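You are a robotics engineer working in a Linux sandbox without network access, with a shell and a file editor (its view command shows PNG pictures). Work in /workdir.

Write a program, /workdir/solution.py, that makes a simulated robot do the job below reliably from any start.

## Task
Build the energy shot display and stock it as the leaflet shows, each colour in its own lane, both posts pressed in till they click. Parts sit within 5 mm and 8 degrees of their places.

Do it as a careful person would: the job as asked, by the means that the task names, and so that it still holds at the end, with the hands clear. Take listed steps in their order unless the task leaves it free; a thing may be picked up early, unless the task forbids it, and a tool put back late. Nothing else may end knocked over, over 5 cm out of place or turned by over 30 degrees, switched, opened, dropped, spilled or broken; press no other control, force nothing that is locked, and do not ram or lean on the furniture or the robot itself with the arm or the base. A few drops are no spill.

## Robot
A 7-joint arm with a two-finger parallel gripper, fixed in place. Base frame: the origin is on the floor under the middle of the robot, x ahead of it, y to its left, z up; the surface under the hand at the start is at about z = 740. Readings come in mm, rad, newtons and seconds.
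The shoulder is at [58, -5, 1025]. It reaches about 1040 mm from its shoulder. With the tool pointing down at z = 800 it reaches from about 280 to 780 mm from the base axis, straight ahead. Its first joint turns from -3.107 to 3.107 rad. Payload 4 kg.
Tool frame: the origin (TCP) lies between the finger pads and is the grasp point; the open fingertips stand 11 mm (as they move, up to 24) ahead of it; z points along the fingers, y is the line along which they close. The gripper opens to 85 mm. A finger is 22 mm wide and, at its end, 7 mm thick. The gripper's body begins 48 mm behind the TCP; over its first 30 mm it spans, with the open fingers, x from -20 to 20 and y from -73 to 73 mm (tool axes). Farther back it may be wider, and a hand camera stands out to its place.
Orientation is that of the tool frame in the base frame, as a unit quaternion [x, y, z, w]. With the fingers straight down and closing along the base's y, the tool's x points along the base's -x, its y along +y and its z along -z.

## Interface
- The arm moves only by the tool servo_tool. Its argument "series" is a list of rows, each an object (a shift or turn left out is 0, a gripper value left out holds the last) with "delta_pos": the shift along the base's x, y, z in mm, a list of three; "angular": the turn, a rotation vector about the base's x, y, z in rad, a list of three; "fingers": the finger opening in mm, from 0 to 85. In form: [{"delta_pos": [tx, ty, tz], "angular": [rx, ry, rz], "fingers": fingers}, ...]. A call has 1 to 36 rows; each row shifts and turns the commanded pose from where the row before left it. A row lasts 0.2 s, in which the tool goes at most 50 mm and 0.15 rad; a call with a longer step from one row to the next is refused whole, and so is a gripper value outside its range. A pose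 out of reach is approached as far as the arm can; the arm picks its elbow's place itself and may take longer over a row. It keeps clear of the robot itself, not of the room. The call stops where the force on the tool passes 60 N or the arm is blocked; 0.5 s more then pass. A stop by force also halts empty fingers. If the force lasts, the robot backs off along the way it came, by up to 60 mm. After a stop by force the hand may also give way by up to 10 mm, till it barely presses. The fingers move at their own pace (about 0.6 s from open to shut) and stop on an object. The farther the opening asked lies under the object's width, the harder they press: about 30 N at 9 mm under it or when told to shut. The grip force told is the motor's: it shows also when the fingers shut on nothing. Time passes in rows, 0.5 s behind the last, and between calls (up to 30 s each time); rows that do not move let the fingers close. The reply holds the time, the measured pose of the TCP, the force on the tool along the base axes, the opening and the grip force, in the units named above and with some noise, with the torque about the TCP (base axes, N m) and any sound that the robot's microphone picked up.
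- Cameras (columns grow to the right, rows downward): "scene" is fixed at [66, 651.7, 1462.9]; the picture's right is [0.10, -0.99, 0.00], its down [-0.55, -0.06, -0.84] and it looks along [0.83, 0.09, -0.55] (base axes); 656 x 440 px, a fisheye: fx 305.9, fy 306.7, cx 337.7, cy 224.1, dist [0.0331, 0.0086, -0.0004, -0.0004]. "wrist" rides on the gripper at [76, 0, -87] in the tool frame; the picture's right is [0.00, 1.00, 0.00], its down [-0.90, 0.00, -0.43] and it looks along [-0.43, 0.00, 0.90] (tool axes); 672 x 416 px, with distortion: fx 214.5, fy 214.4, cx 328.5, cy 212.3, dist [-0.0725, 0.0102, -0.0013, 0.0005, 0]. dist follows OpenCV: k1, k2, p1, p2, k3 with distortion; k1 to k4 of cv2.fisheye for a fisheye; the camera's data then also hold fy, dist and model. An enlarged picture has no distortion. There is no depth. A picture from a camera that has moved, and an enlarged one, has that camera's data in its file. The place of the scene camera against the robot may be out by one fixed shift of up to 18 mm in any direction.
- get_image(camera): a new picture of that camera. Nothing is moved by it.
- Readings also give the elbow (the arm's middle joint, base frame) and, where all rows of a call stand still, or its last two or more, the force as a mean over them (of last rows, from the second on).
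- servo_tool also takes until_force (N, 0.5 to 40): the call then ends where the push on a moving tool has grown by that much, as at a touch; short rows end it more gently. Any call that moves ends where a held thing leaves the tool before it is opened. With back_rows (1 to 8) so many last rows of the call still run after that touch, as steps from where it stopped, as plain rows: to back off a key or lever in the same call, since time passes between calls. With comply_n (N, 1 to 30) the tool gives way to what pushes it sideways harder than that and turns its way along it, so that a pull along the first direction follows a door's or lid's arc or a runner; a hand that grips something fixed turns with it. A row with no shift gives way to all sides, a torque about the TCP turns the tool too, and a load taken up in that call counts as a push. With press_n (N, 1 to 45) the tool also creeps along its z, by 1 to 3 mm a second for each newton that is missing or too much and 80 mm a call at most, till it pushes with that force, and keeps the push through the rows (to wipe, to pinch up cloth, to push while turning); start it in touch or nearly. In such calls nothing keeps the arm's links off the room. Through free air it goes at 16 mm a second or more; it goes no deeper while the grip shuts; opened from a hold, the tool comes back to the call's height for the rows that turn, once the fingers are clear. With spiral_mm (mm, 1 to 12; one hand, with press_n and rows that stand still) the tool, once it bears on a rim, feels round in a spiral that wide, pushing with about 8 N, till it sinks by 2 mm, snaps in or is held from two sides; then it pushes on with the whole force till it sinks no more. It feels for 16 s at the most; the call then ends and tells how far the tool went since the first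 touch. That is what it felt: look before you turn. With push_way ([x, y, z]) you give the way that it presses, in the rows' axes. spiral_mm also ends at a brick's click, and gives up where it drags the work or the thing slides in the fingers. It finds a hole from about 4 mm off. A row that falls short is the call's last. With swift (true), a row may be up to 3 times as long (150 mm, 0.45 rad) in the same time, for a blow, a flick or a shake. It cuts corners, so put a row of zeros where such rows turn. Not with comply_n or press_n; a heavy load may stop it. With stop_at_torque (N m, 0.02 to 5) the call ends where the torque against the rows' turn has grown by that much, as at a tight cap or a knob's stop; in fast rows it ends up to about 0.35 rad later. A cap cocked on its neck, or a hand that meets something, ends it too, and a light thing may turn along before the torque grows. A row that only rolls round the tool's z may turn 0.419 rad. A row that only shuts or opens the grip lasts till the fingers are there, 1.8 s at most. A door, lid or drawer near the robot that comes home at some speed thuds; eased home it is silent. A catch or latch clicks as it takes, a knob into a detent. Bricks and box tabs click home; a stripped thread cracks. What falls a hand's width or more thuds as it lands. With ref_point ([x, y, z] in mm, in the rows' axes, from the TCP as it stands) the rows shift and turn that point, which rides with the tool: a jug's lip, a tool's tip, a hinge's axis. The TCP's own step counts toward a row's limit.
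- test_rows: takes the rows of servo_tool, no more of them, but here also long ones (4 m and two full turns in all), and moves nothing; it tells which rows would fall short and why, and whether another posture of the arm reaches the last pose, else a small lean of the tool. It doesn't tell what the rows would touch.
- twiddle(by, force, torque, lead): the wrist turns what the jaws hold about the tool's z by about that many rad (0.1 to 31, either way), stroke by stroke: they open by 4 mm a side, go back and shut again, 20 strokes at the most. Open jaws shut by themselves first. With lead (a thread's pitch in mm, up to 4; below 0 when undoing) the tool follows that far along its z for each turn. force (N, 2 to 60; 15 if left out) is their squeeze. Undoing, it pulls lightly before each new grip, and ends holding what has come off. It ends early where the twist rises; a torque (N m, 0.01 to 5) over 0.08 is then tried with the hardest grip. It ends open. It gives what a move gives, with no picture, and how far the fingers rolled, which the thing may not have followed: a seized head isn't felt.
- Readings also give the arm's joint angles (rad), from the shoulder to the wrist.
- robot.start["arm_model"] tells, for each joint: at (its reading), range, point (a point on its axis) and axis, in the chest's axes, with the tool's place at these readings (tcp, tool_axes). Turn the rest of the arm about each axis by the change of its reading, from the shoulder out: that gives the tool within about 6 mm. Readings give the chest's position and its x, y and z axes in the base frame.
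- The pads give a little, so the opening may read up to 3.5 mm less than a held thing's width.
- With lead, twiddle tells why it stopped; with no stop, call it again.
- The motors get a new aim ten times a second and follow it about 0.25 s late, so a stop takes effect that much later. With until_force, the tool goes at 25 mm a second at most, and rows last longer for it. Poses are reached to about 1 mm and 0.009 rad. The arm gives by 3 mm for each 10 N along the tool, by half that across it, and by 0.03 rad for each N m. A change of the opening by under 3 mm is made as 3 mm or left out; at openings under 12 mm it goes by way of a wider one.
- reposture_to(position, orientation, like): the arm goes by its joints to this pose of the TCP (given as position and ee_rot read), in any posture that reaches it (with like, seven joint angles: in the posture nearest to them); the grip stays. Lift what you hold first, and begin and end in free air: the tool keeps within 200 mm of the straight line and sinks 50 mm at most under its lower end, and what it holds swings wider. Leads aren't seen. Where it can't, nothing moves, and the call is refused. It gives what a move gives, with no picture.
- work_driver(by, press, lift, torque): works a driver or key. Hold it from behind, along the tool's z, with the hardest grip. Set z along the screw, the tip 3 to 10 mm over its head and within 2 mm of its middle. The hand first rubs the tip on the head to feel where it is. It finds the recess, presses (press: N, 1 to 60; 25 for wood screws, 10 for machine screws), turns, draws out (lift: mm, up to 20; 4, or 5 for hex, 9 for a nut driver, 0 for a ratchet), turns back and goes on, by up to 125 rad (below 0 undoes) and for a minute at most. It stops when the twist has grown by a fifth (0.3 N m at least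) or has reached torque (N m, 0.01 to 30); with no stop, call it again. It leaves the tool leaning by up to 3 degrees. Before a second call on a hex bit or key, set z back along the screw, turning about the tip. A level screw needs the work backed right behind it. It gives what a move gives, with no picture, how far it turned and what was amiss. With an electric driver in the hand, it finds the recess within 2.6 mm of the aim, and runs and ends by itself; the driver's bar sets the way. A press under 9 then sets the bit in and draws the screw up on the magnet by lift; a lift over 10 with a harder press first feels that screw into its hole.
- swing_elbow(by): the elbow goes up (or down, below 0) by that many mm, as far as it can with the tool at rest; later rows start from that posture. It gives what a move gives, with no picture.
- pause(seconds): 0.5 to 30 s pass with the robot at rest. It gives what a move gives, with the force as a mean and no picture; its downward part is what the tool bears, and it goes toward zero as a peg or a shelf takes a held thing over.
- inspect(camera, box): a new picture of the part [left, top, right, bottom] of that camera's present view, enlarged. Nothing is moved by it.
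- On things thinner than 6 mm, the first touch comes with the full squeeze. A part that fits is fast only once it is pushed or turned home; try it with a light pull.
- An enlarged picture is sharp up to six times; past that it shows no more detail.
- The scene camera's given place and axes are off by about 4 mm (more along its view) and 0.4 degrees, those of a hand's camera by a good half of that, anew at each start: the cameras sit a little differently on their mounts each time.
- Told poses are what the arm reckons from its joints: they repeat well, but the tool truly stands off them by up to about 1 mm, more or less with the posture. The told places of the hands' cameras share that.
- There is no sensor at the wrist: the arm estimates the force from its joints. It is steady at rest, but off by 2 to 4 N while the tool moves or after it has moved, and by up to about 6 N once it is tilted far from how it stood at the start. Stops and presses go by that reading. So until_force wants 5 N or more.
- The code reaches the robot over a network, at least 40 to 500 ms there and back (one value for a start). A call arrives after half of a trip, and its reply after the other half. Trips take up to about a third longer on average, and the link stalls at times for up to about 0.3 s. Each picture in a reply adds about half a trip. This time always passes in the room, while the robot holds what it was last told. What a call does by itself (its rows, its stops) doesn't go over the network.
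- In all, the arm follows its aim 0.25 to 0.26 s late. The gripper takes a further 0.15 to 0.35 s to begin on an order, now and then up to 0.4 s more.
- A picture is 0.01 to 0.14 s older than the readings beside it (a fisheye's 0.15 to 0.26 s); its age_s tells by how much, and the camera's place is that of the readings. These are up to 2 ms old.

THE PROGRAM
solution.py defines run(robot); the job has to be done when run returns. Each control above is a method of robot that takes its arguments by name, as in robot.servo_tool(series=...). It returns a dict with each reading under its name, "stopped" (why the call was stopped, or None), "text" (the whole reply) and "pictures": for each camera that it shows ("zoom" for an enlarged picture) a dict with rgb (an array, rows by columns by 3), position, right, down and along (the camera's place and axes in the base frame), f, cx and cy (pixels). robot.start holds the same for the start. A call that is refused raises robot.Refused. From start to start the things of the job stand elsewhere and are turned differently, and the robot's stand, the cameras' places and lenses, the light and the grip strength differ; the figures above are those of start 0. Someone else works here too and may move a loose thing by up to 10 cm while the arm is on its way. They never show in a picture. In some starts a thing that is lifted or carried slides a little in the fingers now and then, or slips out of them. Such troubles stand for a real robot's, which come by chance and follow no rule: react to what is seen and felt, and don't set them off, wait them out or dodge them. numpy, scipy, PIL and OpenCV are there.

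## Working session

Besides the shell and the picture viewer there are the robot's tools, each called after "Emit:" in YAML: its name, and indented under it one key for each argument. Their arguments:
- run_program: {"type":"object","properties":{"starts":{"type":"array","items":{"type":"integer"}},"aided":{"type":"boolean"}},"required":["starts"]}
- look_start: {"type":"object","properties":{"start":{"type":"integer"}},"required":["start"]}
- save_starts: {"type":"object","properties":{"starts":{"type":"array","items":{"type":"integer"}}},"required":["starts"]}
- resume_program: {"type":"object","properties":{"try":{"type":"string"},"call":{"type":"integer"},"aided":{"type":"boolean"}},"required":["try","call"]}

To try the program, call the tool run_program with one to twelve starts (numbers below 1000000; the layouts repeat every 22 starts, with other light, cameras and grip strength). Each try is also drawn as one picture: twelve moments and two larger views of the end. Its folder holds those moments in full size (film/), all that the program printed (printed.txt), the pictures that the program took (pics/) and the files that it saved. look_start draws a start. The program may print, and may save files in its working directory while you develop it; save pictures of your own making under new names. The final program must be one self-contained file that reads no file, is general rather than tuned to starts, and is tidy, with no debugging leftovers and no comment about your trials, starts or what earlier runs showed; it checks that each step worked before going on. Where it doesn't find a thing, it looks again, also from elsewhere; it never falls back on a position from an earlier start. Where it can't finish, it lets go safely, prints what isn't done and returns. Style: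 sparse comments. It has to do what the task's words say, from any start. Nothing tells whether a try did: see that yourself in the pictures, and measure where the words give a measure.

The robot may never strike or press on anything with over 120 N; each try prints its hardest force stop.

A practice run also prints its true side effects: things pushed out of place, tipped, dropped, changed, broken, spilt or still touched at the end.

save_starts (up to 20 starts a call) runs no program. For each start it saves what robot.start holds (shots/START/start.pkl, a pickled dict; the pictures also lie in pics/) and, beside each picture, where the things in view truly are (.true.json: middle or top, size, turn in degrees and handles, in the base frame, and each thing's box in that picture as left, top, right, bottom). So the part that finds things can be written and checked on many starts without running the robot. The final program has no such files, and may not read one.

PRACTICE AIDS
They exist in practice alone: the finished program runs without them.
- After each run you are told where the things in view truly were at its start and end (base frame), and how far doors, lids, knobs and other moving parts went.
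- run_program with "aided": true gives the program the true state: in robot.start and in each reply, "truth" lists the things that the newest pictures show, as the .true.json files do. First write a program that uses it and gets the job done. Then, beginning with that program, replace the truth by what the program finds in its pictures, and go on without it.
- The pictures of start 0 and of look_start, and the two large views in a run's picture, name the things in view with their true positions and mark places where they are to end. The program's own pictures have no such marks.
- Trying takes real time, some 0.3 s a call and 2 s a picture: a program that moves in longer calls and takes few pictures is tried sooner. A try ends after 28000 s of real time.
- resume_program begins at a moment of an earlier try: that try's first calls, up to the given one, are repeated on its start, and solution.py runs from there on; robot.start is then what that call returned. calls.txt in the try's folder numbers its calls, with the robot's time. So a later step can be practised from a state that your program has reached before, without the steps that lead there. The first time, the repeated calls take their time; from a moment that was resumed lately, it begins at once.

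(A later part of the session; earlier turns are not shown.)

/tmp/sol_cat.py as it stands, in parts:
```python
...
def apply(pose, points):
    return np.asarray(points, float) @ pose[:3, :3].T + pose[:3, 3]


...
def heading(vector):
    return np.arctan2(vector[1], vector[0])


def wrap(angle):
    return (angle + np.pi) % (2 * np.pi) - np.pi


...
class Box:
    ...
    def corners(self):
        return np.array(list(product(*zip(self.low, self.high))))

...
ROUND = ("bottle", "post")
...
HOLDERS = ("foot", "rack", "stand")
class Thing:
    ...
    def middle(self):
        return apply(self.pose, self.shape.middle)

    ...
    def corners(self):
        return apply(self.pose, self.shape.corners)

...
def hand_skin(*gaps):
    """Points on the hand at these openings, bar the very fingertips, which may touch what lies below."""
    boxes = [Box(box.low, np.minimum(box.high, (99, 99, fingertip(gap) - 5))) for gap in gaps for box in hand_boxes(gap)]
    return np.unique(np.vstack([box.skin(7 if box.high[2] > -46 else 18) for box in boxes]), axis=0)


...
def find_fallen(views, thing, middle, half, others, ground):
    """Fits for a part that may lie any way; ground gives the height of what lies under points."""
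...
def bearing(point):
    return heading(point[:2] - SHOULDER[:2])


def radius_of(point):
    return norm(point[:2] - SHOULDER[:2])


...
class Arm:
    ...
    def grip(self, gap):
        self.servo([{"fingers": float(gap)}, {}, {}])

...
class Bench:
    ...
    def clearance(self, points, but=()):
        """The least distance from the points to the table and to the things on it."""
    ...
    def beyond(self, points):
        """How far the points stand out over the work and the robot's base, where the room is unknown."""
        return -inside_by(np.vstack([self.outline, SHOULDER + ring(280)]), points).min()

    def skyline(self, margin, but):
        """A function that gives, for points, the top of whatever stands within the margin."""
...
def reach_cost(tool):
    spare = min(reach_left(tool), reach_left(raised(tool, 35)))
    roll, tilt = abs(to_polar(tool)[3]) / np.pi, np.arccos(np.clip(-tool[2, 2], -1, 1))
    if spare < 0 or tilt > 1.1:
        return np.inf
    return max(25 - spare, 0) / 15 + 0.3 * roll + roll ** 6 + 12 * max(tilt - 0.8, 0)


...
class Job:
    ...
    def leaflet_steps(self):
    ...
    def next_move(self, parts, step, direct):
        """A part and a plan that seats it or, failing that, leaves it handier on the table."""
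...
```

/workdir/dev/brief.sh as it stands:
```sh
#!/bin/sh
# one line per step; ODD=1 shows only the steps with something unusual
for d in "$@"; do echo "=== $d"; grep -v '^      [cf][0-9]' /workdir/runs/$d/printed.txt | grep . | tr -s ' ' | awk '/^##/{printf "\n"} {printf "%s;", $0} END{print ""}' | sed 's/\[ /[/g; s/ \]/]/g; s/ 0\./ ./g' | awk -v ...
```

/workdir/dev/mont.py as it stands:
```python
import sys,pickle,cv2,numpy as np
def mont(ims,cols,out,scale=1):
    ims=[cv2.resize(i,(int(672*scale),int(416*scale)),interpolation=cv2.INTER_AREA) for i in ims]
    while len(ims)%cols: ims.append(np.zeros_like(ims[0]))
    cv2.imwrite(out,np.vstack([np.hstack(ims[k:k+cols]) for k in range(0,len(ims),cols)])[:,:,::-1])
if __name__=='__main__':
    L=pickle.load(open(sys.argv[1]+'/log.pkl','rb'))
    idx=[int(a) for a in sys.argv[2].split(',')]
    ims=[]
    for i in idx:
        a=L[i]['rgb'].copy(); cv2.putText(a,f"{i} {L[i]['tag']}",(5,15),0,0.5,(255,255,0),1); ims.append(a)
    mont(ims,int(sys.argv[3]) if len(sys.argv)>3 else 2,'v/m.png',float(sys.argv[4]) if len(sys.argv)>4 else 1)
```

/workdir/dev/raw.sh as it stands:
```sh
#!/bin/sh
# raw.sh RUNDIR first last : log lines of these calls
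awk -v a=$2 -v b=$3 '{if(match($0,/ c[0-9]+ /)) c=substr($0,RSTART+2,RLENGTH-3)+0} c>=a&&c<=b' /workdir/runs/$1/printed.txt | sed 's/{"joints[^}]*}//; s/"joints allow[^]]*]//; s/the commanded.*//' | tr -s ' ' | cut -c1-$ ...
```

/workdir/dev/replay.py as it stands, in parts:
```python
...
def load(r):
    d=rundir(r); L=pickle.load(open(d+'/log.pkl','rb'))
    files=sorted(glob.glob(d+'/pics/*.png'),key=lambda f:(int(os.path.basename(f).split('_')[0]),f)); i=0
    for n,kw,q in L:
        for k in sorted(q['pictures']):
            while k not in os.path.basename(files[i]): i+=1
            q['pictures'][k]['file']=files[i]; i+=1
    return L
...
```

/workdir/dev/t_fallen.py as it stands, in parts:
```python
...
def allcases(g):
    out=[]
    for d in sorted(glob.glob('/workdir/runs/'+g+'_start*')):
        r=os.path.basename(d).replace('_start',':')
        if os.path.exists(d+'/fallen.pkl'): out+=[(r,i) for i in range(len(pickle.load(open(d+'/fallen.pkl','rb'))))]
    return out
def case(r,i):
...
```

Emit:
run_program:
  starts: [44,45,47,48]

```text
start 44: the program ran to its end; ended at 963 s after 392 calls; force stops 0; side effects: none; picture: runs/019_start44/film.png
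truly, at the start (base frame, mm): display foot middle [493.0, 165.0, 754.0], turned -91.0 degrees; lane divider middle [443.0, 554.0, 773.0], turned -6.0 degrees; lane divider middle [438.0, 504.0, 773.0], turned -6.0 degrees; lane divider middle [433.0, 455.0, 773.0], turned -6.0 degrees; lane divider middle [428.0, 405.0, 773.0], turned -6.0 degrees; yellow panel middle [550.0, 468.0, 786.0], turned -96.0 degrees; header sign middle [326.0, 149.0, 765.0], turned 98.0 degrees; orange price tag middle [291.0, 494.0, 770.0], turned -96.0 degrees; orange shot bottle middle [438.0, -329.0, 787.0], turned -22.0 degrees; orange shot bottle middle [334.0, -264.0, 787.0], turned 1.0 degrees; orange shot bottle middle [611.0, -347.0, 787.0], turned -1.0 degrees; green price tag middle [317.0, 403.0, 770.0], turned -96.0 degrees; green shot bottle middle [674.0, -100.0, 787.0], turned -159.0 degrees; green shot bottle middle [709.0, 104.0, 787.0], turned -75.0 degrees; green shot bottle middle [314.0, -201.0, 787.0], turned -2.0 degrees; purple price tag middle [335.0, 578.0, 770.0], turned -96.0 degrees
truly, at the end (base frame, mm): display foot middle [493.0, 165.0, 754.0], turned -91.0 degrees; lane divider middle [487.0, 45.0, 774.0], turned -2.0 degrees; lane divider middle [489.0, 125.0, 774.0], turned -1.0 degrees; lane divider middle [491.0, 205.0, 774.0], turned -2.0 degrees; lane divider middle [492.0, 285.0, 774.0], turned -1.0 degrees; yellow panel middle [573.0, 164.0, 787.0], turned -91.0 degrees; header sign middle [581.0, 162.0, 906.0], turned 89.0 degrees; orange price tag middle [405.0, 247.0, 771.0], turned 89.0 degrees; orange shot bottle middle [537.0, 245.0, 793.0], turned -38.0 degrees; orange shot bottle middle [491.0, 245.0, 793.0], turned 168.0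 degrees; orange shot bottle middle [445.0, 246.0, 793.0], turned 12.0 degrees; green price tag middle [403.0, 167.0, 771.0], turned 89.0 degrees; green shot bottle middle [535.0, 165.0, 793.0], turned -116.0 degrees; green shot bottle middle [444.0, 167.0, 793.0], turned -47.0 degrees; green shot bottle middle [489.0, 166.0, 793.0], turned 140.0 degrees; purple price tag middle [402.0, 87.0, 771.0], turned 89.0 degrees
                                                                                                                                                                                                                                                                                                                                                                                                                                                                                                                                                                                                                                                                                                                                                                                                                                                                                                                                                                                                                                                                                                                                                                                                                                                                                                                                                                                                                                                                                                                                                                                                                                                                                                                                                                                                                                                                                                                                                                                                                                                        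                                                                                                                                                                                                                                                                                                                                                                                                                                                                                                                                          .

start 45: the program ran to its end; ended at 867 s after 371 calls; force stops 0; side effects: none; picture: runs/019_start45/film.png
truly, at the start (base frame, mm): display foot middle [417.0, 511.0, 750.0], turned 120.0 degrees; lane divider middle [64.0, 755.0, 769.0], turned 39.0 degrees; lane divider middle [96.0, 716.0, 769.0], turned 39.0 degrees; lane divider middle [127.0, 677.0, 769.0], turned 39.0 degrees; lane divider middle [159.0, 638.0, 769.0], turned 39.0 degrees; yellow panel middle [201.0, 769.0, 782.0], turned -51.0 degrees; header sign middle [308.0, 366.0, 761.0], turned 133.0 degrees; orange price tag middle [-1.0, 605.0, 766.0], turned -51.0 degrees; orange shot bottle middle [432.0, 129.0, 783.0], turned -70.0 degrees; orange shot bottle middle [720.0, 136.0, 783.0], turned -126.0 degrees; orange shot bottle middle [573.0, 314.0, 783.0], turned 102.0 degrees; green price tag middle [82.0, 559.0, 766.0], turned -51.0 degrees; green shot bottle middle [557.0, 215.0, 783.0], turned -40.0 degrees; green shot bottle middle [491.0, 279.0, 783.0], turned -83.0 degrees; green shot bottle middle [592.0, 58.0, 783.0], turned 18.0 degrees; purple price tag middle [-29.0, 696.0, 766.0], turned -51.0 degrees
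truly, at the end (base frame, mm): display foot middle [418.0, 511.0, 750.0], turned 120.0 degrees; lane divider middle [361.0, 617.0, 770.0], turned 30.0 degrees; lane divider middle [401.0, 548.0, 770.0], turned 30.0 degrees; lane divider middle [441.0, 479.0, 770.0], turned 30.0 degrees; lane divider middle [482.0, 410.0, 770.0], turned 30.0 degrees; yellow panel middle [350.0, 472.0, 783.0], turned 120.0 degrees; header sign middle [342.0, 467.0, 902.0], turned 121.0 degrees; orange price tag middle [536.0, 488.0, 767.0], turned -60.0 degrees; orange shot bottle middle [461.0, 445.0, 789.0], turned 36.0 degrees; orange shot bottle middle [502.0, 468.0, 789.0], turned -96.0 degrees; orange shot bottle middle [422.0, 420.0, 789.0], turned 56.0 degrees; green price tag middle [495.0, 557.0, 767.0], turned -60.0 degrees; green shot bottle middle [461.0, 536.0, 789.0], turned 65.0 degrees; green shot bottle middle [421.0, 513.0, 789.0], turned 38.0 degrees; green shot bottle middle [382.0, 490.0, 789.0], turned -11.0 degrees; purple price tag middle [455.0, 626.0, 767.0], turned -60.0 degrees
                                                                                                                                                                                                                                                                                                                                                                                                                                                                                                                                                                                                                                                                                                                                                                                                                                                                                                                                                                                                                                                                                                                                                                                                                                                                                                                                          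                                                                                                                                                                                                                                                                                                                                                                                                                                                                                                                                                                                                                                                                                                                                                                                                                                                                                                                                                                                                                                                                                                                                                                                                                                                        .

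start 47: the program ran to its end; ended at 877 s after 372 calls; force stops 0; side effects: none; picture: runs/019_start47/film.png
truly, at the start (base frame, mm): display foot middle [426.0, 320.0, 745.0], turned -43.0 degrees; lane divider middle [85.0, 644.0, 764.0], turned 51.0 degrees; lane divider middle [124.0, 612.0, 764.0], turned 51.0 degrees; lane divider middle [163.0, 581.0, 764.0], turned 51.0 degrees; lane divider middle [201.0, 549.0, 764.0], turned 51.0 degrees; yellow panel middle [216.0, 685.0, 777.0], turned -39.0 degrees; header sign middle [256.0, 217.0, 756.0], turned 118.0 degrees; orange price tag middle [52.0, 484.0, 761.0], turned -39.0 degrees; orange shot bottle middle [497.0, -4.0, 778.0], turned -10.0 degrees; orange shot bottle middle [766.0, 260.0, 778.0], turned -104.0 degrees; orange shot bottle middle [648.0, 411.0, 778.0], turned 96.0 degrees; green price tag middle [142.0, 456.0, 761.0], turned -39.0 degrees; green shot bottle middle [551.0, -122.0, 778.0], turned -72.0 degrees; green shot bottle middle [632.0, 246.0, 778.0], turned -133.0 degrees; green shot bottle middle [759.0, 149.0, 778.0], turned -104.0 degrees; purple price tag middle [6.0, 567.0, 761.0], turned -39.0 degrees
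truly, at the end (base frame, mm): display foot middle [426.0, 320.0, 745.0], turned -43.0 degrees; lane divider middle [511.0, 236.0, 765.0], turned 47.0 degrees; lane divider middle [453.0, 290.0, 765.0], turned 47.0 degrees; lane divider middle [395.0, 345.0, 765.0], turned 47.0 degrees; lane divider middle [336.0, 399.0, 765.0], turned 47.0 degrees; yellow panel middle [480.0, 377.0, 778.0], turned -43.0 degrees; header sign middle [487.0, 384.0, 897.0], turned -43.0 degrees; orange price tag middle [307.0, 308.0, 762.0], turned 137.0 degrees; orange shot bottle middle [364.0, 371.0, 784.0], turned 128.0 degrees; orange shot bottle middle [334.0, 338.0, 784.0], turned -42.0 degrees; orange shot bottle middle [396.0, 406.0, 784.0], turned 143.0 degrees; green price tag middle [365.0, 253.0, 762.0], turned 137.0 degrees; green shot bottle middle [424.0, 317.0, 784.0], turned -130.0 degrees; green shot bottle middle [454.0, 351.0, 784.0], turned -146.0 degrees; green shot bottle middle [393.0, 283.0, 784.0], turned -117.0 degrees; purple price tag middle [424.0, 200.0, 762.0], turned 137.0 degrees
                                                                                                                                                                                                                                                                                                                                                                                                                                                                                                                                                                                                                                                                                                                                                                                                                                                                                                                                                                                                                                                                                                                                                                                                                                                                                                                                   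                                                                                                                                                                                                                                                                                                                                                                                                                                                                                                                                                                                                                                                                                                                                                                                                                                                                                                                                                                                                                                                                                                                                                                                                                                                               .

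start 48: the program ran to its end; ended at 835 s after 377 calls; force stops 0; side effects: none; picture: runs/019_start48/film.png
truly, at the start (base frame, mm): display foot middle [391.0, 399.0, 750.0], turned -51.0 degrees; lane divider middle [139.0, 720.0, 769.0], turned 42.0 degrees; lane divider middle [173.0, 683.0, 769.0], turned 42.0 degrees; lane divider middle [207.0, 646.0, 769.0], turned 42.0 degrees; lane divider middle [240.0, 609.0, 769.0], turned 42.0 degrees; yellow panel middle [275.0, 742.0, 782.0], turned -48.0 degrees; header sign middle [221.0, 263.0, 761.0], turned -48.0 degrees; orange price tag middle [83.0, 566.0, 766.0], turned -48.0 degrees; orange shot bottle middle [486.0, 76.0, 783.0], turned -131.0 degrees; orange shot bottle middle [568.0, 31.0, 783.0], turned -16.0 degrees; orange shot bottle middle [739.0, 22.0, 783.0], turned -65.0 degrees; green price tag middle [168.0, 525.0, 766.0], turned -48.0 degrees; green shot bottle middle [742.0, 380.0, 783.0], turned 96.0 degrees; green shot bottle middle [549.0, 488.0, 783.0], turned -30.0 degrees; green shot bottle middle [410.0, 192.0, 783.0], turned 170.0 degrees; purple price tag middle [49.0, 655.0, 766.0], turned -48.0 degrees
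truly, at the end (base frame, mm): display foot middle [391.0, 399.0, 750.0], turned -51.0 degrees; lane divider middle [463.0, 303.0, 770.0], turned 39.0 degrees; lane divider middle [414.0, 365.0, 770.0], turned 39.0 degrees; lane divider middle [363.0, 428.0, 770.0], turned 39.0 degrees; lane divider middle [313.0, 489.0, 770.0], turned 39.0 degrees; yellow panel middle [452.0, 448.0, 783.0], turned 129.0 degrees; header sign middle [460.0, 454.0, 902.0], turned -51.0 degrees; orange price tag middle [271.0, 404.0, 767.0], turned 129.0 degrees; orange shot bottle middle [338.0, 459.0, 789.0], turned 44.0 degrees; orange shot bottle middle [374.0, 488.0, 789.0], turned -22.0 degrees; orange shot bottle middle [302.0, 430.0, 789.0], turned -41.0 degrees; green price tag middle [321.0, 342.0, 767.0], turned 129.0 degrees; green shot bottle middle [353.0, 367.0, 789.0], turned 135.0 degrees; green shot bottle middle [425.0, 426.0, 789.0], turned -6.0 degrees; green shot bottle middle [388.0, 397.0, 789.0], turned -122.0 degrees; purple price tag middle [371.0, 280.0, 767.0], turned 129.0 degrees
                                                                                                                                                                                                                                                                                                                                                                                                                                                                                                                                                                                                                                                                                                                                                                                                                                                                                                                                                                                                                                                                                                                                                                                                                                                                                                                                       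                                                                                                                                                                                                                                                                                                                                                                                                                                                                                                                                                                                                                                                                                                                                                                                                                                                                                                                                                                                                                                                                                                                                                                                                                                                           .
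```

```bash
cd /workdir; ODD=1 dev/brief.sh 019_start44 019_start45 019_start47 019_start48
```

```text
=== 019_start44
## c143 green bottle; bo .75;green bottle: it slipped out of the fingers; looking again; REVIEW c153 green bottle; fo .94; bo .78; bo .71; bo .09; at [440. -71. 786.] [0. . 1.]; bo .81; fo .86; bo .80; down [0.2 -0.1 -22.1];
## c372 red header; he .99; touch 1.1; he .98; down [-0.8 .5 -15.5];The display is built and stocked.;cpu 73 clock 962.8; .;
=== 019_start45
## c351 red header; he .99; touch 1.1; he .89 d1.7; down [-0.5 .3 -15.2];The display is built and stocked.;cpu 74 clock 867.3; .;
=== 019_start47
## c352 red header; he .99; touch 1.3; he 1.00; down [-0.1 .3 -15.3];The display is built and stocked.;cpu 72 clock 876.5; .;
=== 019_start48
## c356 red header; he .99; touch 1.0; he .98; down [-0.3 . -15.5];The display is built and stocked.;cpu 73 clock 835.0; .;
```

View /workdir/runs/019_start45/film.png

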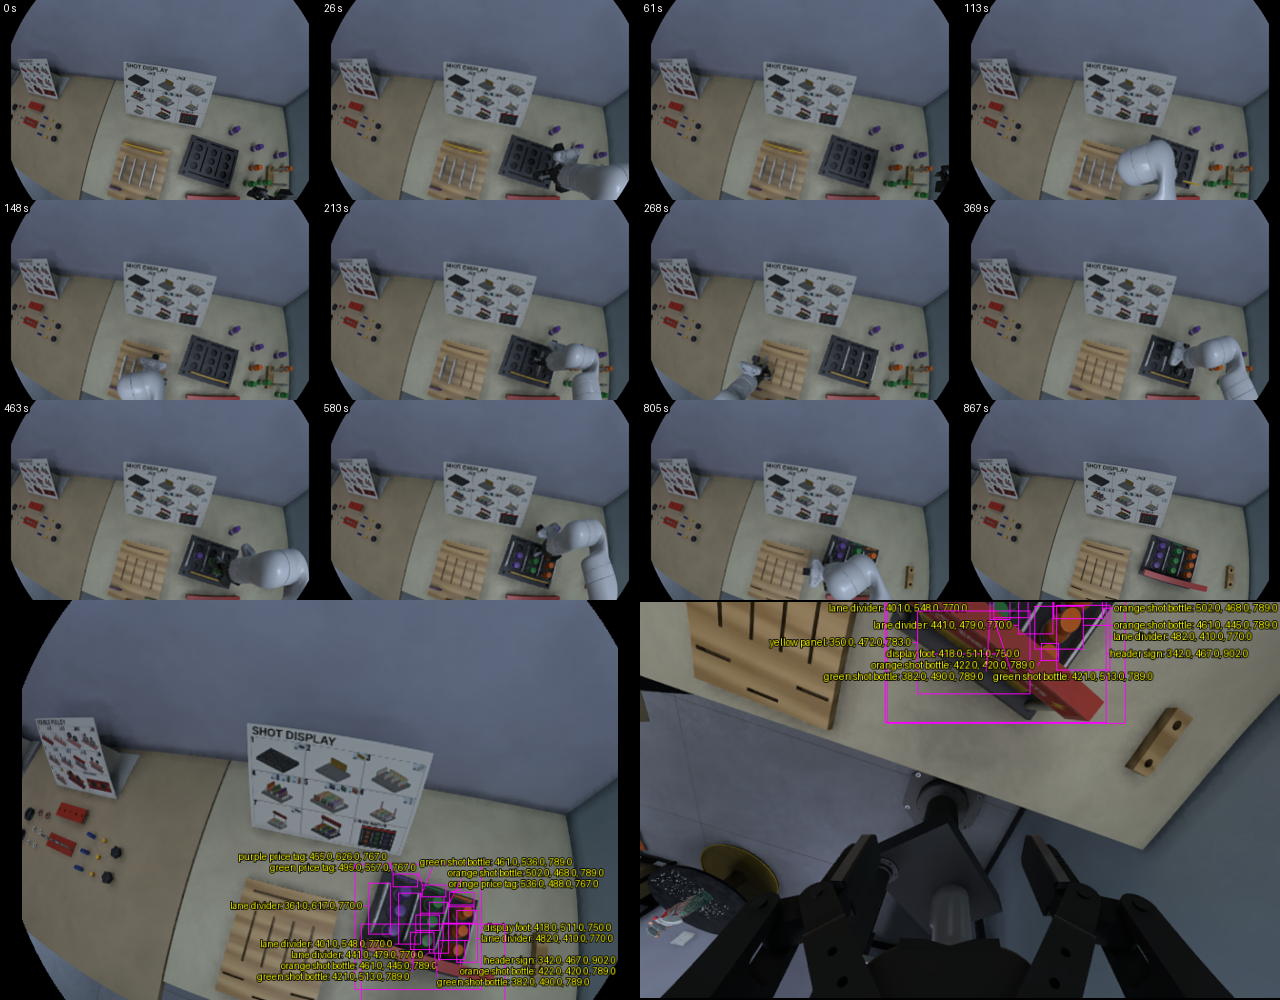

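```bash
cd /workdir/dev && cat t_fallen.py && cat lib.py | head -60 && cat > t_cost.py <<'E'
from t_fallen import *
def chain(a):
    c,V,b,th,T=case(*a); f='/tmp/pose_%s_%d.pkl'%a
    if th.kind not in ROUND: return ''
    if not os.path.exists(f):
        g=find_fallen(V,th,c['middle'],150,b.things,b.skyline(0,th))[0]; pickle.dump((g.pose,g.score),open(f,'wb'))
    th.pose,sc=pickle.load(open(f,'rb'))
    if sc<0.48: return ''
    b.things=[t for t in b.things if t is th or t.kind in ('leaflet',)+HOLDERS or t.corners[:,2].min()<b.table+32]
    j=Job.__new__(Job); j.bench=b; j.arm=b.arm; out='%s#%d %s'%(a[0][1:],a[1],th.kind[:3]); t0=time.time()
    free=[s for s in j.leaflet_steps() if s[:2]==(th.kind,th.colour) and all(t is th or norm(t.pose[:3,3]-(b.foot.pose@s.seat)[:3,3])>5 for t in b.things[1:])]
    out+=' r%.0f h%.0f ax%.0f tilt%.2f'%(radius_of(th.middle),th.middle[2]-b.table,np.degrees(wrap(heading(th.pose[:,2])-bearing(th.middle))),th.pose[2,2])
    try: _,p,seat=j.next_move([th],free[0],True)
    except Trouble: return out+' NONE'
    for pose in (p.start,p.goal):
        t=pose@p.grip.tool; h=apply(t,hand_skin(p.grip.width,p.grip.opening))
        out+=' | reach%.1f tilt%.2f room%.1f tab%.1f bey%.0f'%(reach_cost(t),np.arccos(-t[2,2]),b.clearance(h,[th]),h[:,2].min()-b.table,b.beyond(h))
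    return out+' =%.0f %s'%(p.cost,'S' if seat else '')
if __name__=='__main__':
    print('\n'.join(filter(None,mp.Pool(2).map(chain,allcases(sys.argv[1]),1))))
E
timeout 550 python3 t_cost.py '01[58]'
```

```text
"""python3 t_fallen.py RUNGLOB [pic] [only=start:idx,...]"""
import os; os.environ['OMP_NUM_THREADS']=os.environ['OPENBLAS_NUM_THREADS']='1'
import replay,multiprocessing as mp
from lib import *
cv2.setNumThreads(1)
def allcases(g):
    out=[]
    for d in sorted(glob.glob('/workdir/runs/'+g+'_start*')):
        r=os.path.basename(d).replace('_start',':')
        if os.path.exists(d+'/fallen.pkl'): out+=[(r,i) for i in range(len(pickle.load(open(d+'/fallen.pkl','rb'))))]
    return out
def case(r,i):
    c=pickle.load(open(replay.rundir(r)+'/fallen.pkl','rb'))[i]; L=replay.load(r)
    m=Mount(c['mount'][0]); m.error,m.cast=c['mount'][1:]
    V=[View(list(replay.withrgb(L[k][2])['pictures'].values())[0],m,g) for k,g in c['calls']]
    class A: load=None; mount=m
    b=Bench(A()); b.things=[Thing(*t) for t in c['others']]; b.foot=b.things[0]; b.table=b.foot.pose[2,3]; b.lanes=dict(zip(FLAVOURS,LANES))
    lay=int(r.split(':')[1])%22
    b.outline=bench_of(lay+22).outline if lay<20 else np.vstack([t.corners for t in b.things])
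    th=Thing(*c['thing']); b.things.append(th)
    T={tuple(t['centre']):t for k,g in c['calls'] for t in L[k][2].get('truth',[]) if th.kind in t['name'] and (th.colour not in FLAVOURS or th.colour in t['name'])}
    T=[t for p,t in T.items() if all(norm(o.middle-p)>6 for o in b.things if o is not th)]
    return c,V,b,th,T
def crop(fit,th,label):
    ims=[]
    for k in range(len(fit.found)):
        v=fit.found[k][0].view; im=cv2.copyMakeBorder(np.uint8(255*(v.rgb/255)**0.7),400,400,400,400,0); S=2
        u,w=np.int32(v.project(apply(fit.pose,th.shape.middle)).clip(0,(671,415))); h=62
        im=cv2.resize(im[400+w-h:400+w+h,400+u-h:400+u+h],None,fx=S,fy=S,interpolation=cv2.INTER_CUBIC)
        for p in v.project(apply(fit.pose,fit.found[k][0].points[::3])): cv2.circle(im,tuple(np.int32((p-(u-h,w-h)+0.5)*S).tolist()),0,(0,255,255),-1)
        ims.append(im)
    im=np.hstack(ims[:3]); cv2.putText(im,label,(3,14),0,0.5,(255,0,0),2); return im
def closer(r,c,m):
    L=replay.load(r); k=c['calls'][-1][0]; P=[(n,q) for n,_,q in L[k+1:k+16] if q['pictures']][:3]
    return [View(list(replay.withrgb(q)['pictures'].values())[0],m,85) for n,q in P] if int(r[:3])>=18 else []
def one(a):
    c,V,b,th,T=case(*a); t=time.time()
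    fits=find_fallen(V,th,c['middle'],150,b.things,b.skyline(0,th))
    f=fits[0]; th.pose=f.pose; t=time.time()-t; line='%s#%d %s %s %d/%d'%(a[0][1:],a[1],th.kind[:3],'FUA'[min(int(f.leeway[2]),2)],100*f.score,100*f.support)
    C=closer(a[0],c,V[0].mount)
    if C and f.score>0.38 and norm(apply(c['found'],th.shape.middle)-th.middle)<30:
        g=any_way_up(C,th,b.things,f.pose,f.leeway,(9,6,3,1.5)); line+='>%d'%(100*g.support); th.pose=g.pose
    T=sorted(T,key=lambda t:norm(t['centre']-th.middle))
    line+=' z%d'%(th.middle[2]-b.table+.5)+(' e%d t%d/%d'%(norm(th.middle-T[0]['centre']),np.degrees(np.arccos(th.pose[2,2].clip(-1,1))),T[0]['tilt']) if T else ' %d,%d'%tuple(th.middle[:2]))
    return line,crop(f,th,'%s#%d'%a)
if __name__=='__main__':
    C=allcases(sys.argv[1])
    for a in sys.argv:
        if a.startswith('only='): C=[c for c in C if '%s#%d'%(c[0].split(':')[1],c[1]) in a[5:].split(',') or c[0].split(':')[1] in a[5:].split(',')]
        if a.startswith('kind='): C=[c for c in C if pickle.load(open(replay.rundir(c[0])+'/fallen.pkl','rb'))[c[1]]['thing'][0] in a[5:].split(',')]
    R=mp.Pool(2).map(one,C,1)
    print('; '.join(l for l,_ in R))
    ims=[cv2.resize(im,(558,186)) for _,im in R][:12]; ims+=[ims[0]*0]*(len(ims)%2); cv2.imwrite('/workdir/v/m.png',np.vstack([np.hstack(ims[i:i+2]) for i in range(0,len(ims),2)])[...,::-1])
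import glob,pickle,json,os,sys,time
_src=''.join(open(f).read() for f in sorted(glob.glob('/workdir/dev/src/*.py')))
open('/tmp/sol_cat.py','w').write(_src)
exec(compile(_src,'/tmp/sol_cat.py','exec'))
np.set_printoptions(precision=2,suppress=True,linewidth=170)
from mont import mont
def truth(s):
    T={}
    for c in ('scene','wrist'):
        for t in json.load(open(f'/workdir/shots/{s}/pics/000_{c}.true.json'))['things']: T[(t['name'],tuple(t['centre']))]=t
    return list(T.values())
def overlay(fit,k=0,im=None,gain=0.7):
  for e,local in fit.found:
    if e.view is not fit.found[k][0].view: continue
    if im is None: im=np.uint8(255*(e.view.rgb/255)**gain*(0.75+0.25*e.view.free[...,None]))
    px=e.view.project(apply(fit.pose@local,e.points)); m=e.misses(fit.pose@local)
    for p,mi,t,sc in zip(px,m,e.trust,e.scale):
        c=(0,0,255) if t<0.25 else (0,255,0) if abs(mi)<max(0.8,0.3*sc) else (255,0,0)
        u,v=int(round(p[0])),int(round(p[1]))
        if 0<=u<im.shape[1] and 0<=v<im.shape[0]: im[max(v-1,0):v+1,max(u-1,0):u+1]=c
  return im
def survey(s):
    d=pickle.load(open(glob.glob(f'/workdir/runs/0[01][09]_start{s}/survey.pkl')[0],'rb'))
    m=Mount(d['mount'])
    return m,[View(p,m,85) for p in d['wide']],[View(p,m,g) for p,g in d['cal']],d['truth']
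def csurvey(s):
    m,W,C,T=survey(s); m.error,P=pickle.load(open('/workdir/dev/cal.pkl','rb'))[s]
    foot=Thing('foot','black',P); m.cast=colour_cast(C[1:],foot)
    return foot,W,C,T
def tpose(t): return flat(*t['centre'][:2],t['foot_top_z'][0],np.radians(t['yaw']))
def tri(views,pix,x0=(500,300,800)):
    from scipy.optimize import least_squares
    r=least_squares(lambda p:np.concatenate([v.project(p)-q for v,q in zip(views,pix)]),x0); return r.x,np.abs(r.fun).max()
def onplane(view,pix,P):
    from scipy.optimize import least_squares
    r=least_squares(lambda p:view.project(apply(P,(p[0],p[1],0)))-pix,(0,0)); return r.x
def bench_of(s):
    class A: pass
    a=A(); a.mount=Mount(pickle.load(open('/workdir/dev/mount.pkl','rb')))
    b=Bench(a); b.things=[Thing(*x) for x in pickle.load(open('/workdir/dev/things.pkl','rb'))[s]]
    b.foot=b.things[0]; b.table=b.foot.pose[2,3]; b.lanes=dict(zip(FLAVOURS,LANES))
    for t in b.things:
        if t.kind in('panel','divider','tag'): t.hand_to([x for x in b.things if x.kind=='rack'][0])
        if t.kind=='post': t.hand_to([x for x in b.things if x.kind=='stand'][0])
    c=np.vstack([t.corners for t in b.things]); b.outline=c[ConvexHull(c[:,:2]).vertices]; a.load=None
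    return b
15:2#10 pos r508 h81 ax-135 tilt1.00 | reach0.0 tilt0.00 room34.8 tab92.2 bey4 | reach0.0 tilt0.00 room16.2 tab93.0 bey-200 =0 S
15:2#11 pos r482 h31 ax116 tilt-0.06 | reach0.1 tilt0.26 room8.6 tab25.5 bey-165 | reach0.0 tilt0.10 room5.5 tab5.5 bey-20 =6 
15:6#2 bot r379 h46 ax-49 tilt1.00 | reach0.1 tilt0.00 room15.7 tab47.7 bey-295 | reach0.0 tilt0.00 room26.4 tab54.4 bey-25 =0 S
15:6#9 bot r337 h17 ax127 tilt0.00 | reach0.1 tilt0.00 room8.0 tab8.0 bey-269 | reach0.1 tilt0.00 room8.0 tab8.0 bey-60 =4 
15:6#10 bot r383 h46 ax-19 tilt1.00 | reach0.0 tilt0.00 room38.6 tab47.1 bey-273 | reach0.3 tilt0.00 room5.5 tab54.4 bey-77 =1 S
15:7#6 bot r243 h46 ax-141 tilt1.00 | reach0.0 tilt0.10 room25.0 tab46.2 bey-158 | reach0.1 tilt0.10 room24.8 tab53.3 bey-239 =0 S
15:7#7 bot r443 h17 ax79 tilt-0.00 | reach0.2 tilt0.80 room4.4 tab4.4 bey-91 | reach0.0 tilt0.77 room24.9 tab37.3 bey-129 =4 
18:13#5 bot r470 h17 ax-115 tilt-0.00 | reach0.1 tilt0.60 room5.2 tab5.2 bey-0 | reach2.1 tilt0.97 room14.0 tab20.6 bey-73 =6 
18:13#7 pos r508 h8 ax126 tilt-0.00 | reach1.1 tilt0.70 room2.8 tab2.8 bey-194 | reach0.9 tilt0.87 room40.0 tab64.8 bey-113 =7 
18:13#8 pos r509 h8 ax126 tilt0.00 | reach1.0 tilt0.70 room2.8 tab2.8 bey-194 | reach0.9 tilt0.87 room40.0 tab64.8 bey-113 =7 
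18:13#10 pos r509 h8 ax126 tilt0.00 | reach1.1 tilt0.70 room2.8 tab2.8 bey-193 | reach0.9 tilt0.87 room40.0 tab64.8 bey-113 =7 
18:3#4 bot r308 h17 ax102 tilt0.00 NONE
18:3#5 bot r307 h17 ax102 tilt0.00 NONE
18:3#6 bot r583 h17 ax-63 tilt0.00 | reach0.3 tilt0.60 room5.2 tab5.2 bey57 | reach2.3 tilt0.97 room20.6 tab20.6 bey-33 =7 
18:3#7 bot r724 h48 ax-26 tilt0.99 | reach0.0 tilt0.19 room40.0 tab46.3 bey30 | reach0.1 tilt0.30 room21.8 tab51.9 bey-231 =1 S
18:3#8 bot r698 h17 ax21 tilt-0.00 | reach0.0 tilt0.10 room7.5 tab7.5 bey8 | reach0.0 tilt0.10 room7.5 tab7.5 bey-99 =4 
18:3#10 pos r584 h8 ax134 tilt0.00 | reach0.1 tilt0.50 room3.6 tab3.6 bey-133 | reach3.3 tilt1.07 room38.1 tab38.1 bey-85 =8 
18:3#11 pos r584 h8 ax134 tilt-0.00 | reach0.1 tilt0.50 room3.6 tab3.6 bey-133 | reach3.3 tilt1.07 room38.1 tab38.1 bey-85 =8 
18:9#1 bot r498 h17 ax173 tilt-0.00 | reach0.0 tilt0.26 room1.2 tab1.4 bey-145 | reach0.1 tilt0.00 room8.0 tab8.0 bey34 =9 
18:9#2 bot r503 h73 ax5 tilt1.00 | reach0.0 tilt0.00 room12.7 tab74.7 bey-204 | reach0.2 tilt0.00 room21.7 tab54.4 bey-229 =0 S
18:9#3 bot r755 h17 ax82 tilt0.00 | reach1.5 tilt0.56 room-0.9 tab-0.3 bey-118 | reach3.4 tilt1.07 room15.3 tab15.3 bey-21 =21 
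18:9#4 bot r755 h17 ax82 tilt0.00 | reach1.6 tilt0.56 room-1.0 tab-0.3 bey-118 | reach3.4 tilt1.07 room15.3 tab15.3 bey-21 =21 
18:9#7 bot r755 h17 ax82 tilt0.00 | reach1.6 tilt0.56 room-1.0 tab-0.3 bey-118 | reach3.4 tilt1.07 room15.3 tab15.3 bey-21 =21 
18:9#9 pos r549 h8 ax130 tilt0.00 | reach0.4 tilt0.60 room3.2 tab3.2 bey-173 | reach2.2 tilt0.97 room26.4 tab51.4 bey-21 =7 
```

```bash
cd /workdir && dev/raw.sh 019_start44 147 153 | cut -c1-200; dev/raw.sh 013_start8 236 241 | cut -c1-200;  dev/raw.sh 013_start17 182 187 | cut -c1-200; for k in panel divider bottle tag post header; do echo -n "$k: "; W=2000 dev/brief.sh $(cd runs; ls -d 01[469]_*) | grep "^## c[0-9]* [a-z]* $k" | grep -o 'down \[[^]]*\]' | awk '{gsub(/\]/,"",$NF); print $NF}' | sort -n | awk '{a[NR]=$1} END{print NR, a[1],a[2],a[int(NR/2)],a[NR-1],a[NR]}'; done
```

```text
 c147 363s servo 15 {'until_force': 10} [314.1, -200.4, 804.7] F [1.1, -1.6, 1.2] g 50.0 0.0 
 c148 366s servo 3 [314.3, -200.4, 805.0] F [1.1, -1.4, 1.4] g 32.4 37.8 
 c149 368s servo 5 [314.0, -200.2, 835.1] F [0.6, -1.5, -0.1] g 32.4 37.5 
 c150 370s servo 4 [313.6, -200.3, 875.1] F [0.4, -0.9, -0.8] g 32.4 37.0 
 c151 372s servo 23 [458.4, -34.5, 922.7] F [-0.4, -1.6, -0.1] g 24.3 0.7 stopped in row 12: the held thing left the tool 
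green bottle: it slipped out of the fingers; looking again
 c152 374s servo 3 [458.5, -33.9, 922.3] F [-0.4, -1.5, 0.1] g 50.5 0.0 
 REVIEW c153 green bottle
 c153 376s servo 4 [458.2, -34.5, 949.4] F [0.2, -1.5, -0.5] g 50.5 0.0 
 c236 544s servo 13 {'until_force': 10} [725.9, 365.5, 823.2] F [0.1, -0.1, 0.5] g 50.4 0.2 
 c237 545s servo 3 [725.9, 365.6, 823.7] F [0.2, -0.1, 0.6] g 32.4 25.2 
 held [-0.31 -0. 0.79]
 c238 547s servo 5 [725.8, 365.4, 853.1] F [1.4, 0.5, 1.3] g 32.4 25.4 
 c240 550s servo 17 [674.1, 379.2, 953.9] F [-0.6, -0.5, 0.7] g 23.7 0.0 stopped in row 5: the held thing left the tool 
 TROUBLE stopped in row 5: the held thing left the tool; 
not done: stopped in row 5: the held thing left the tool; 
cpu 54 clock 549.6
 .
 c182 401s servo 13 {'until_force': 10} [684.5, 376.5, 825.0] F [-0.6, -1.0, 1.0] g 50.4 0.0 
 c183 403s servo 3 [684.1, 376.9, 824.7] F [-0.7, -1.1, 1.4] g 31.9 34.7 
 held [0.14 0. 0.24]
 c184 404s servo 5 [684.1, 376.4, 854.8] F [-0.5, -1.5, 0.3] g 31.9 33.7 
 c186 407s servo 18 [470.9, 399.4, 955.1] F [-1.5, -0.2, 1.8] g 23.2 0.1 stopped in row 10: the held thing left the tool {'heard': 'thud'}
 TROUBLE stopped in row 10: the held thing left the tool; 
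not done: stopped in row 10: the held thing left the tool; 
cpu 44 clock 407.2
 .
panel: 10 -22.6 -22.3 -22. -21.8 -21.4
divider: 40 -22.4 -22.3 -22. -21.5 -21.3
bottle: 90 -22.4 -22.3 -21.9 -20.4 -19.5
tag: 32 -22.3 -22.3 -22. -0. 6.
post: 20 -21. -20.9 -20.7 -20.5 -20.3
header: 10 -16. -16. -15.6 -15.3 -15.2
```

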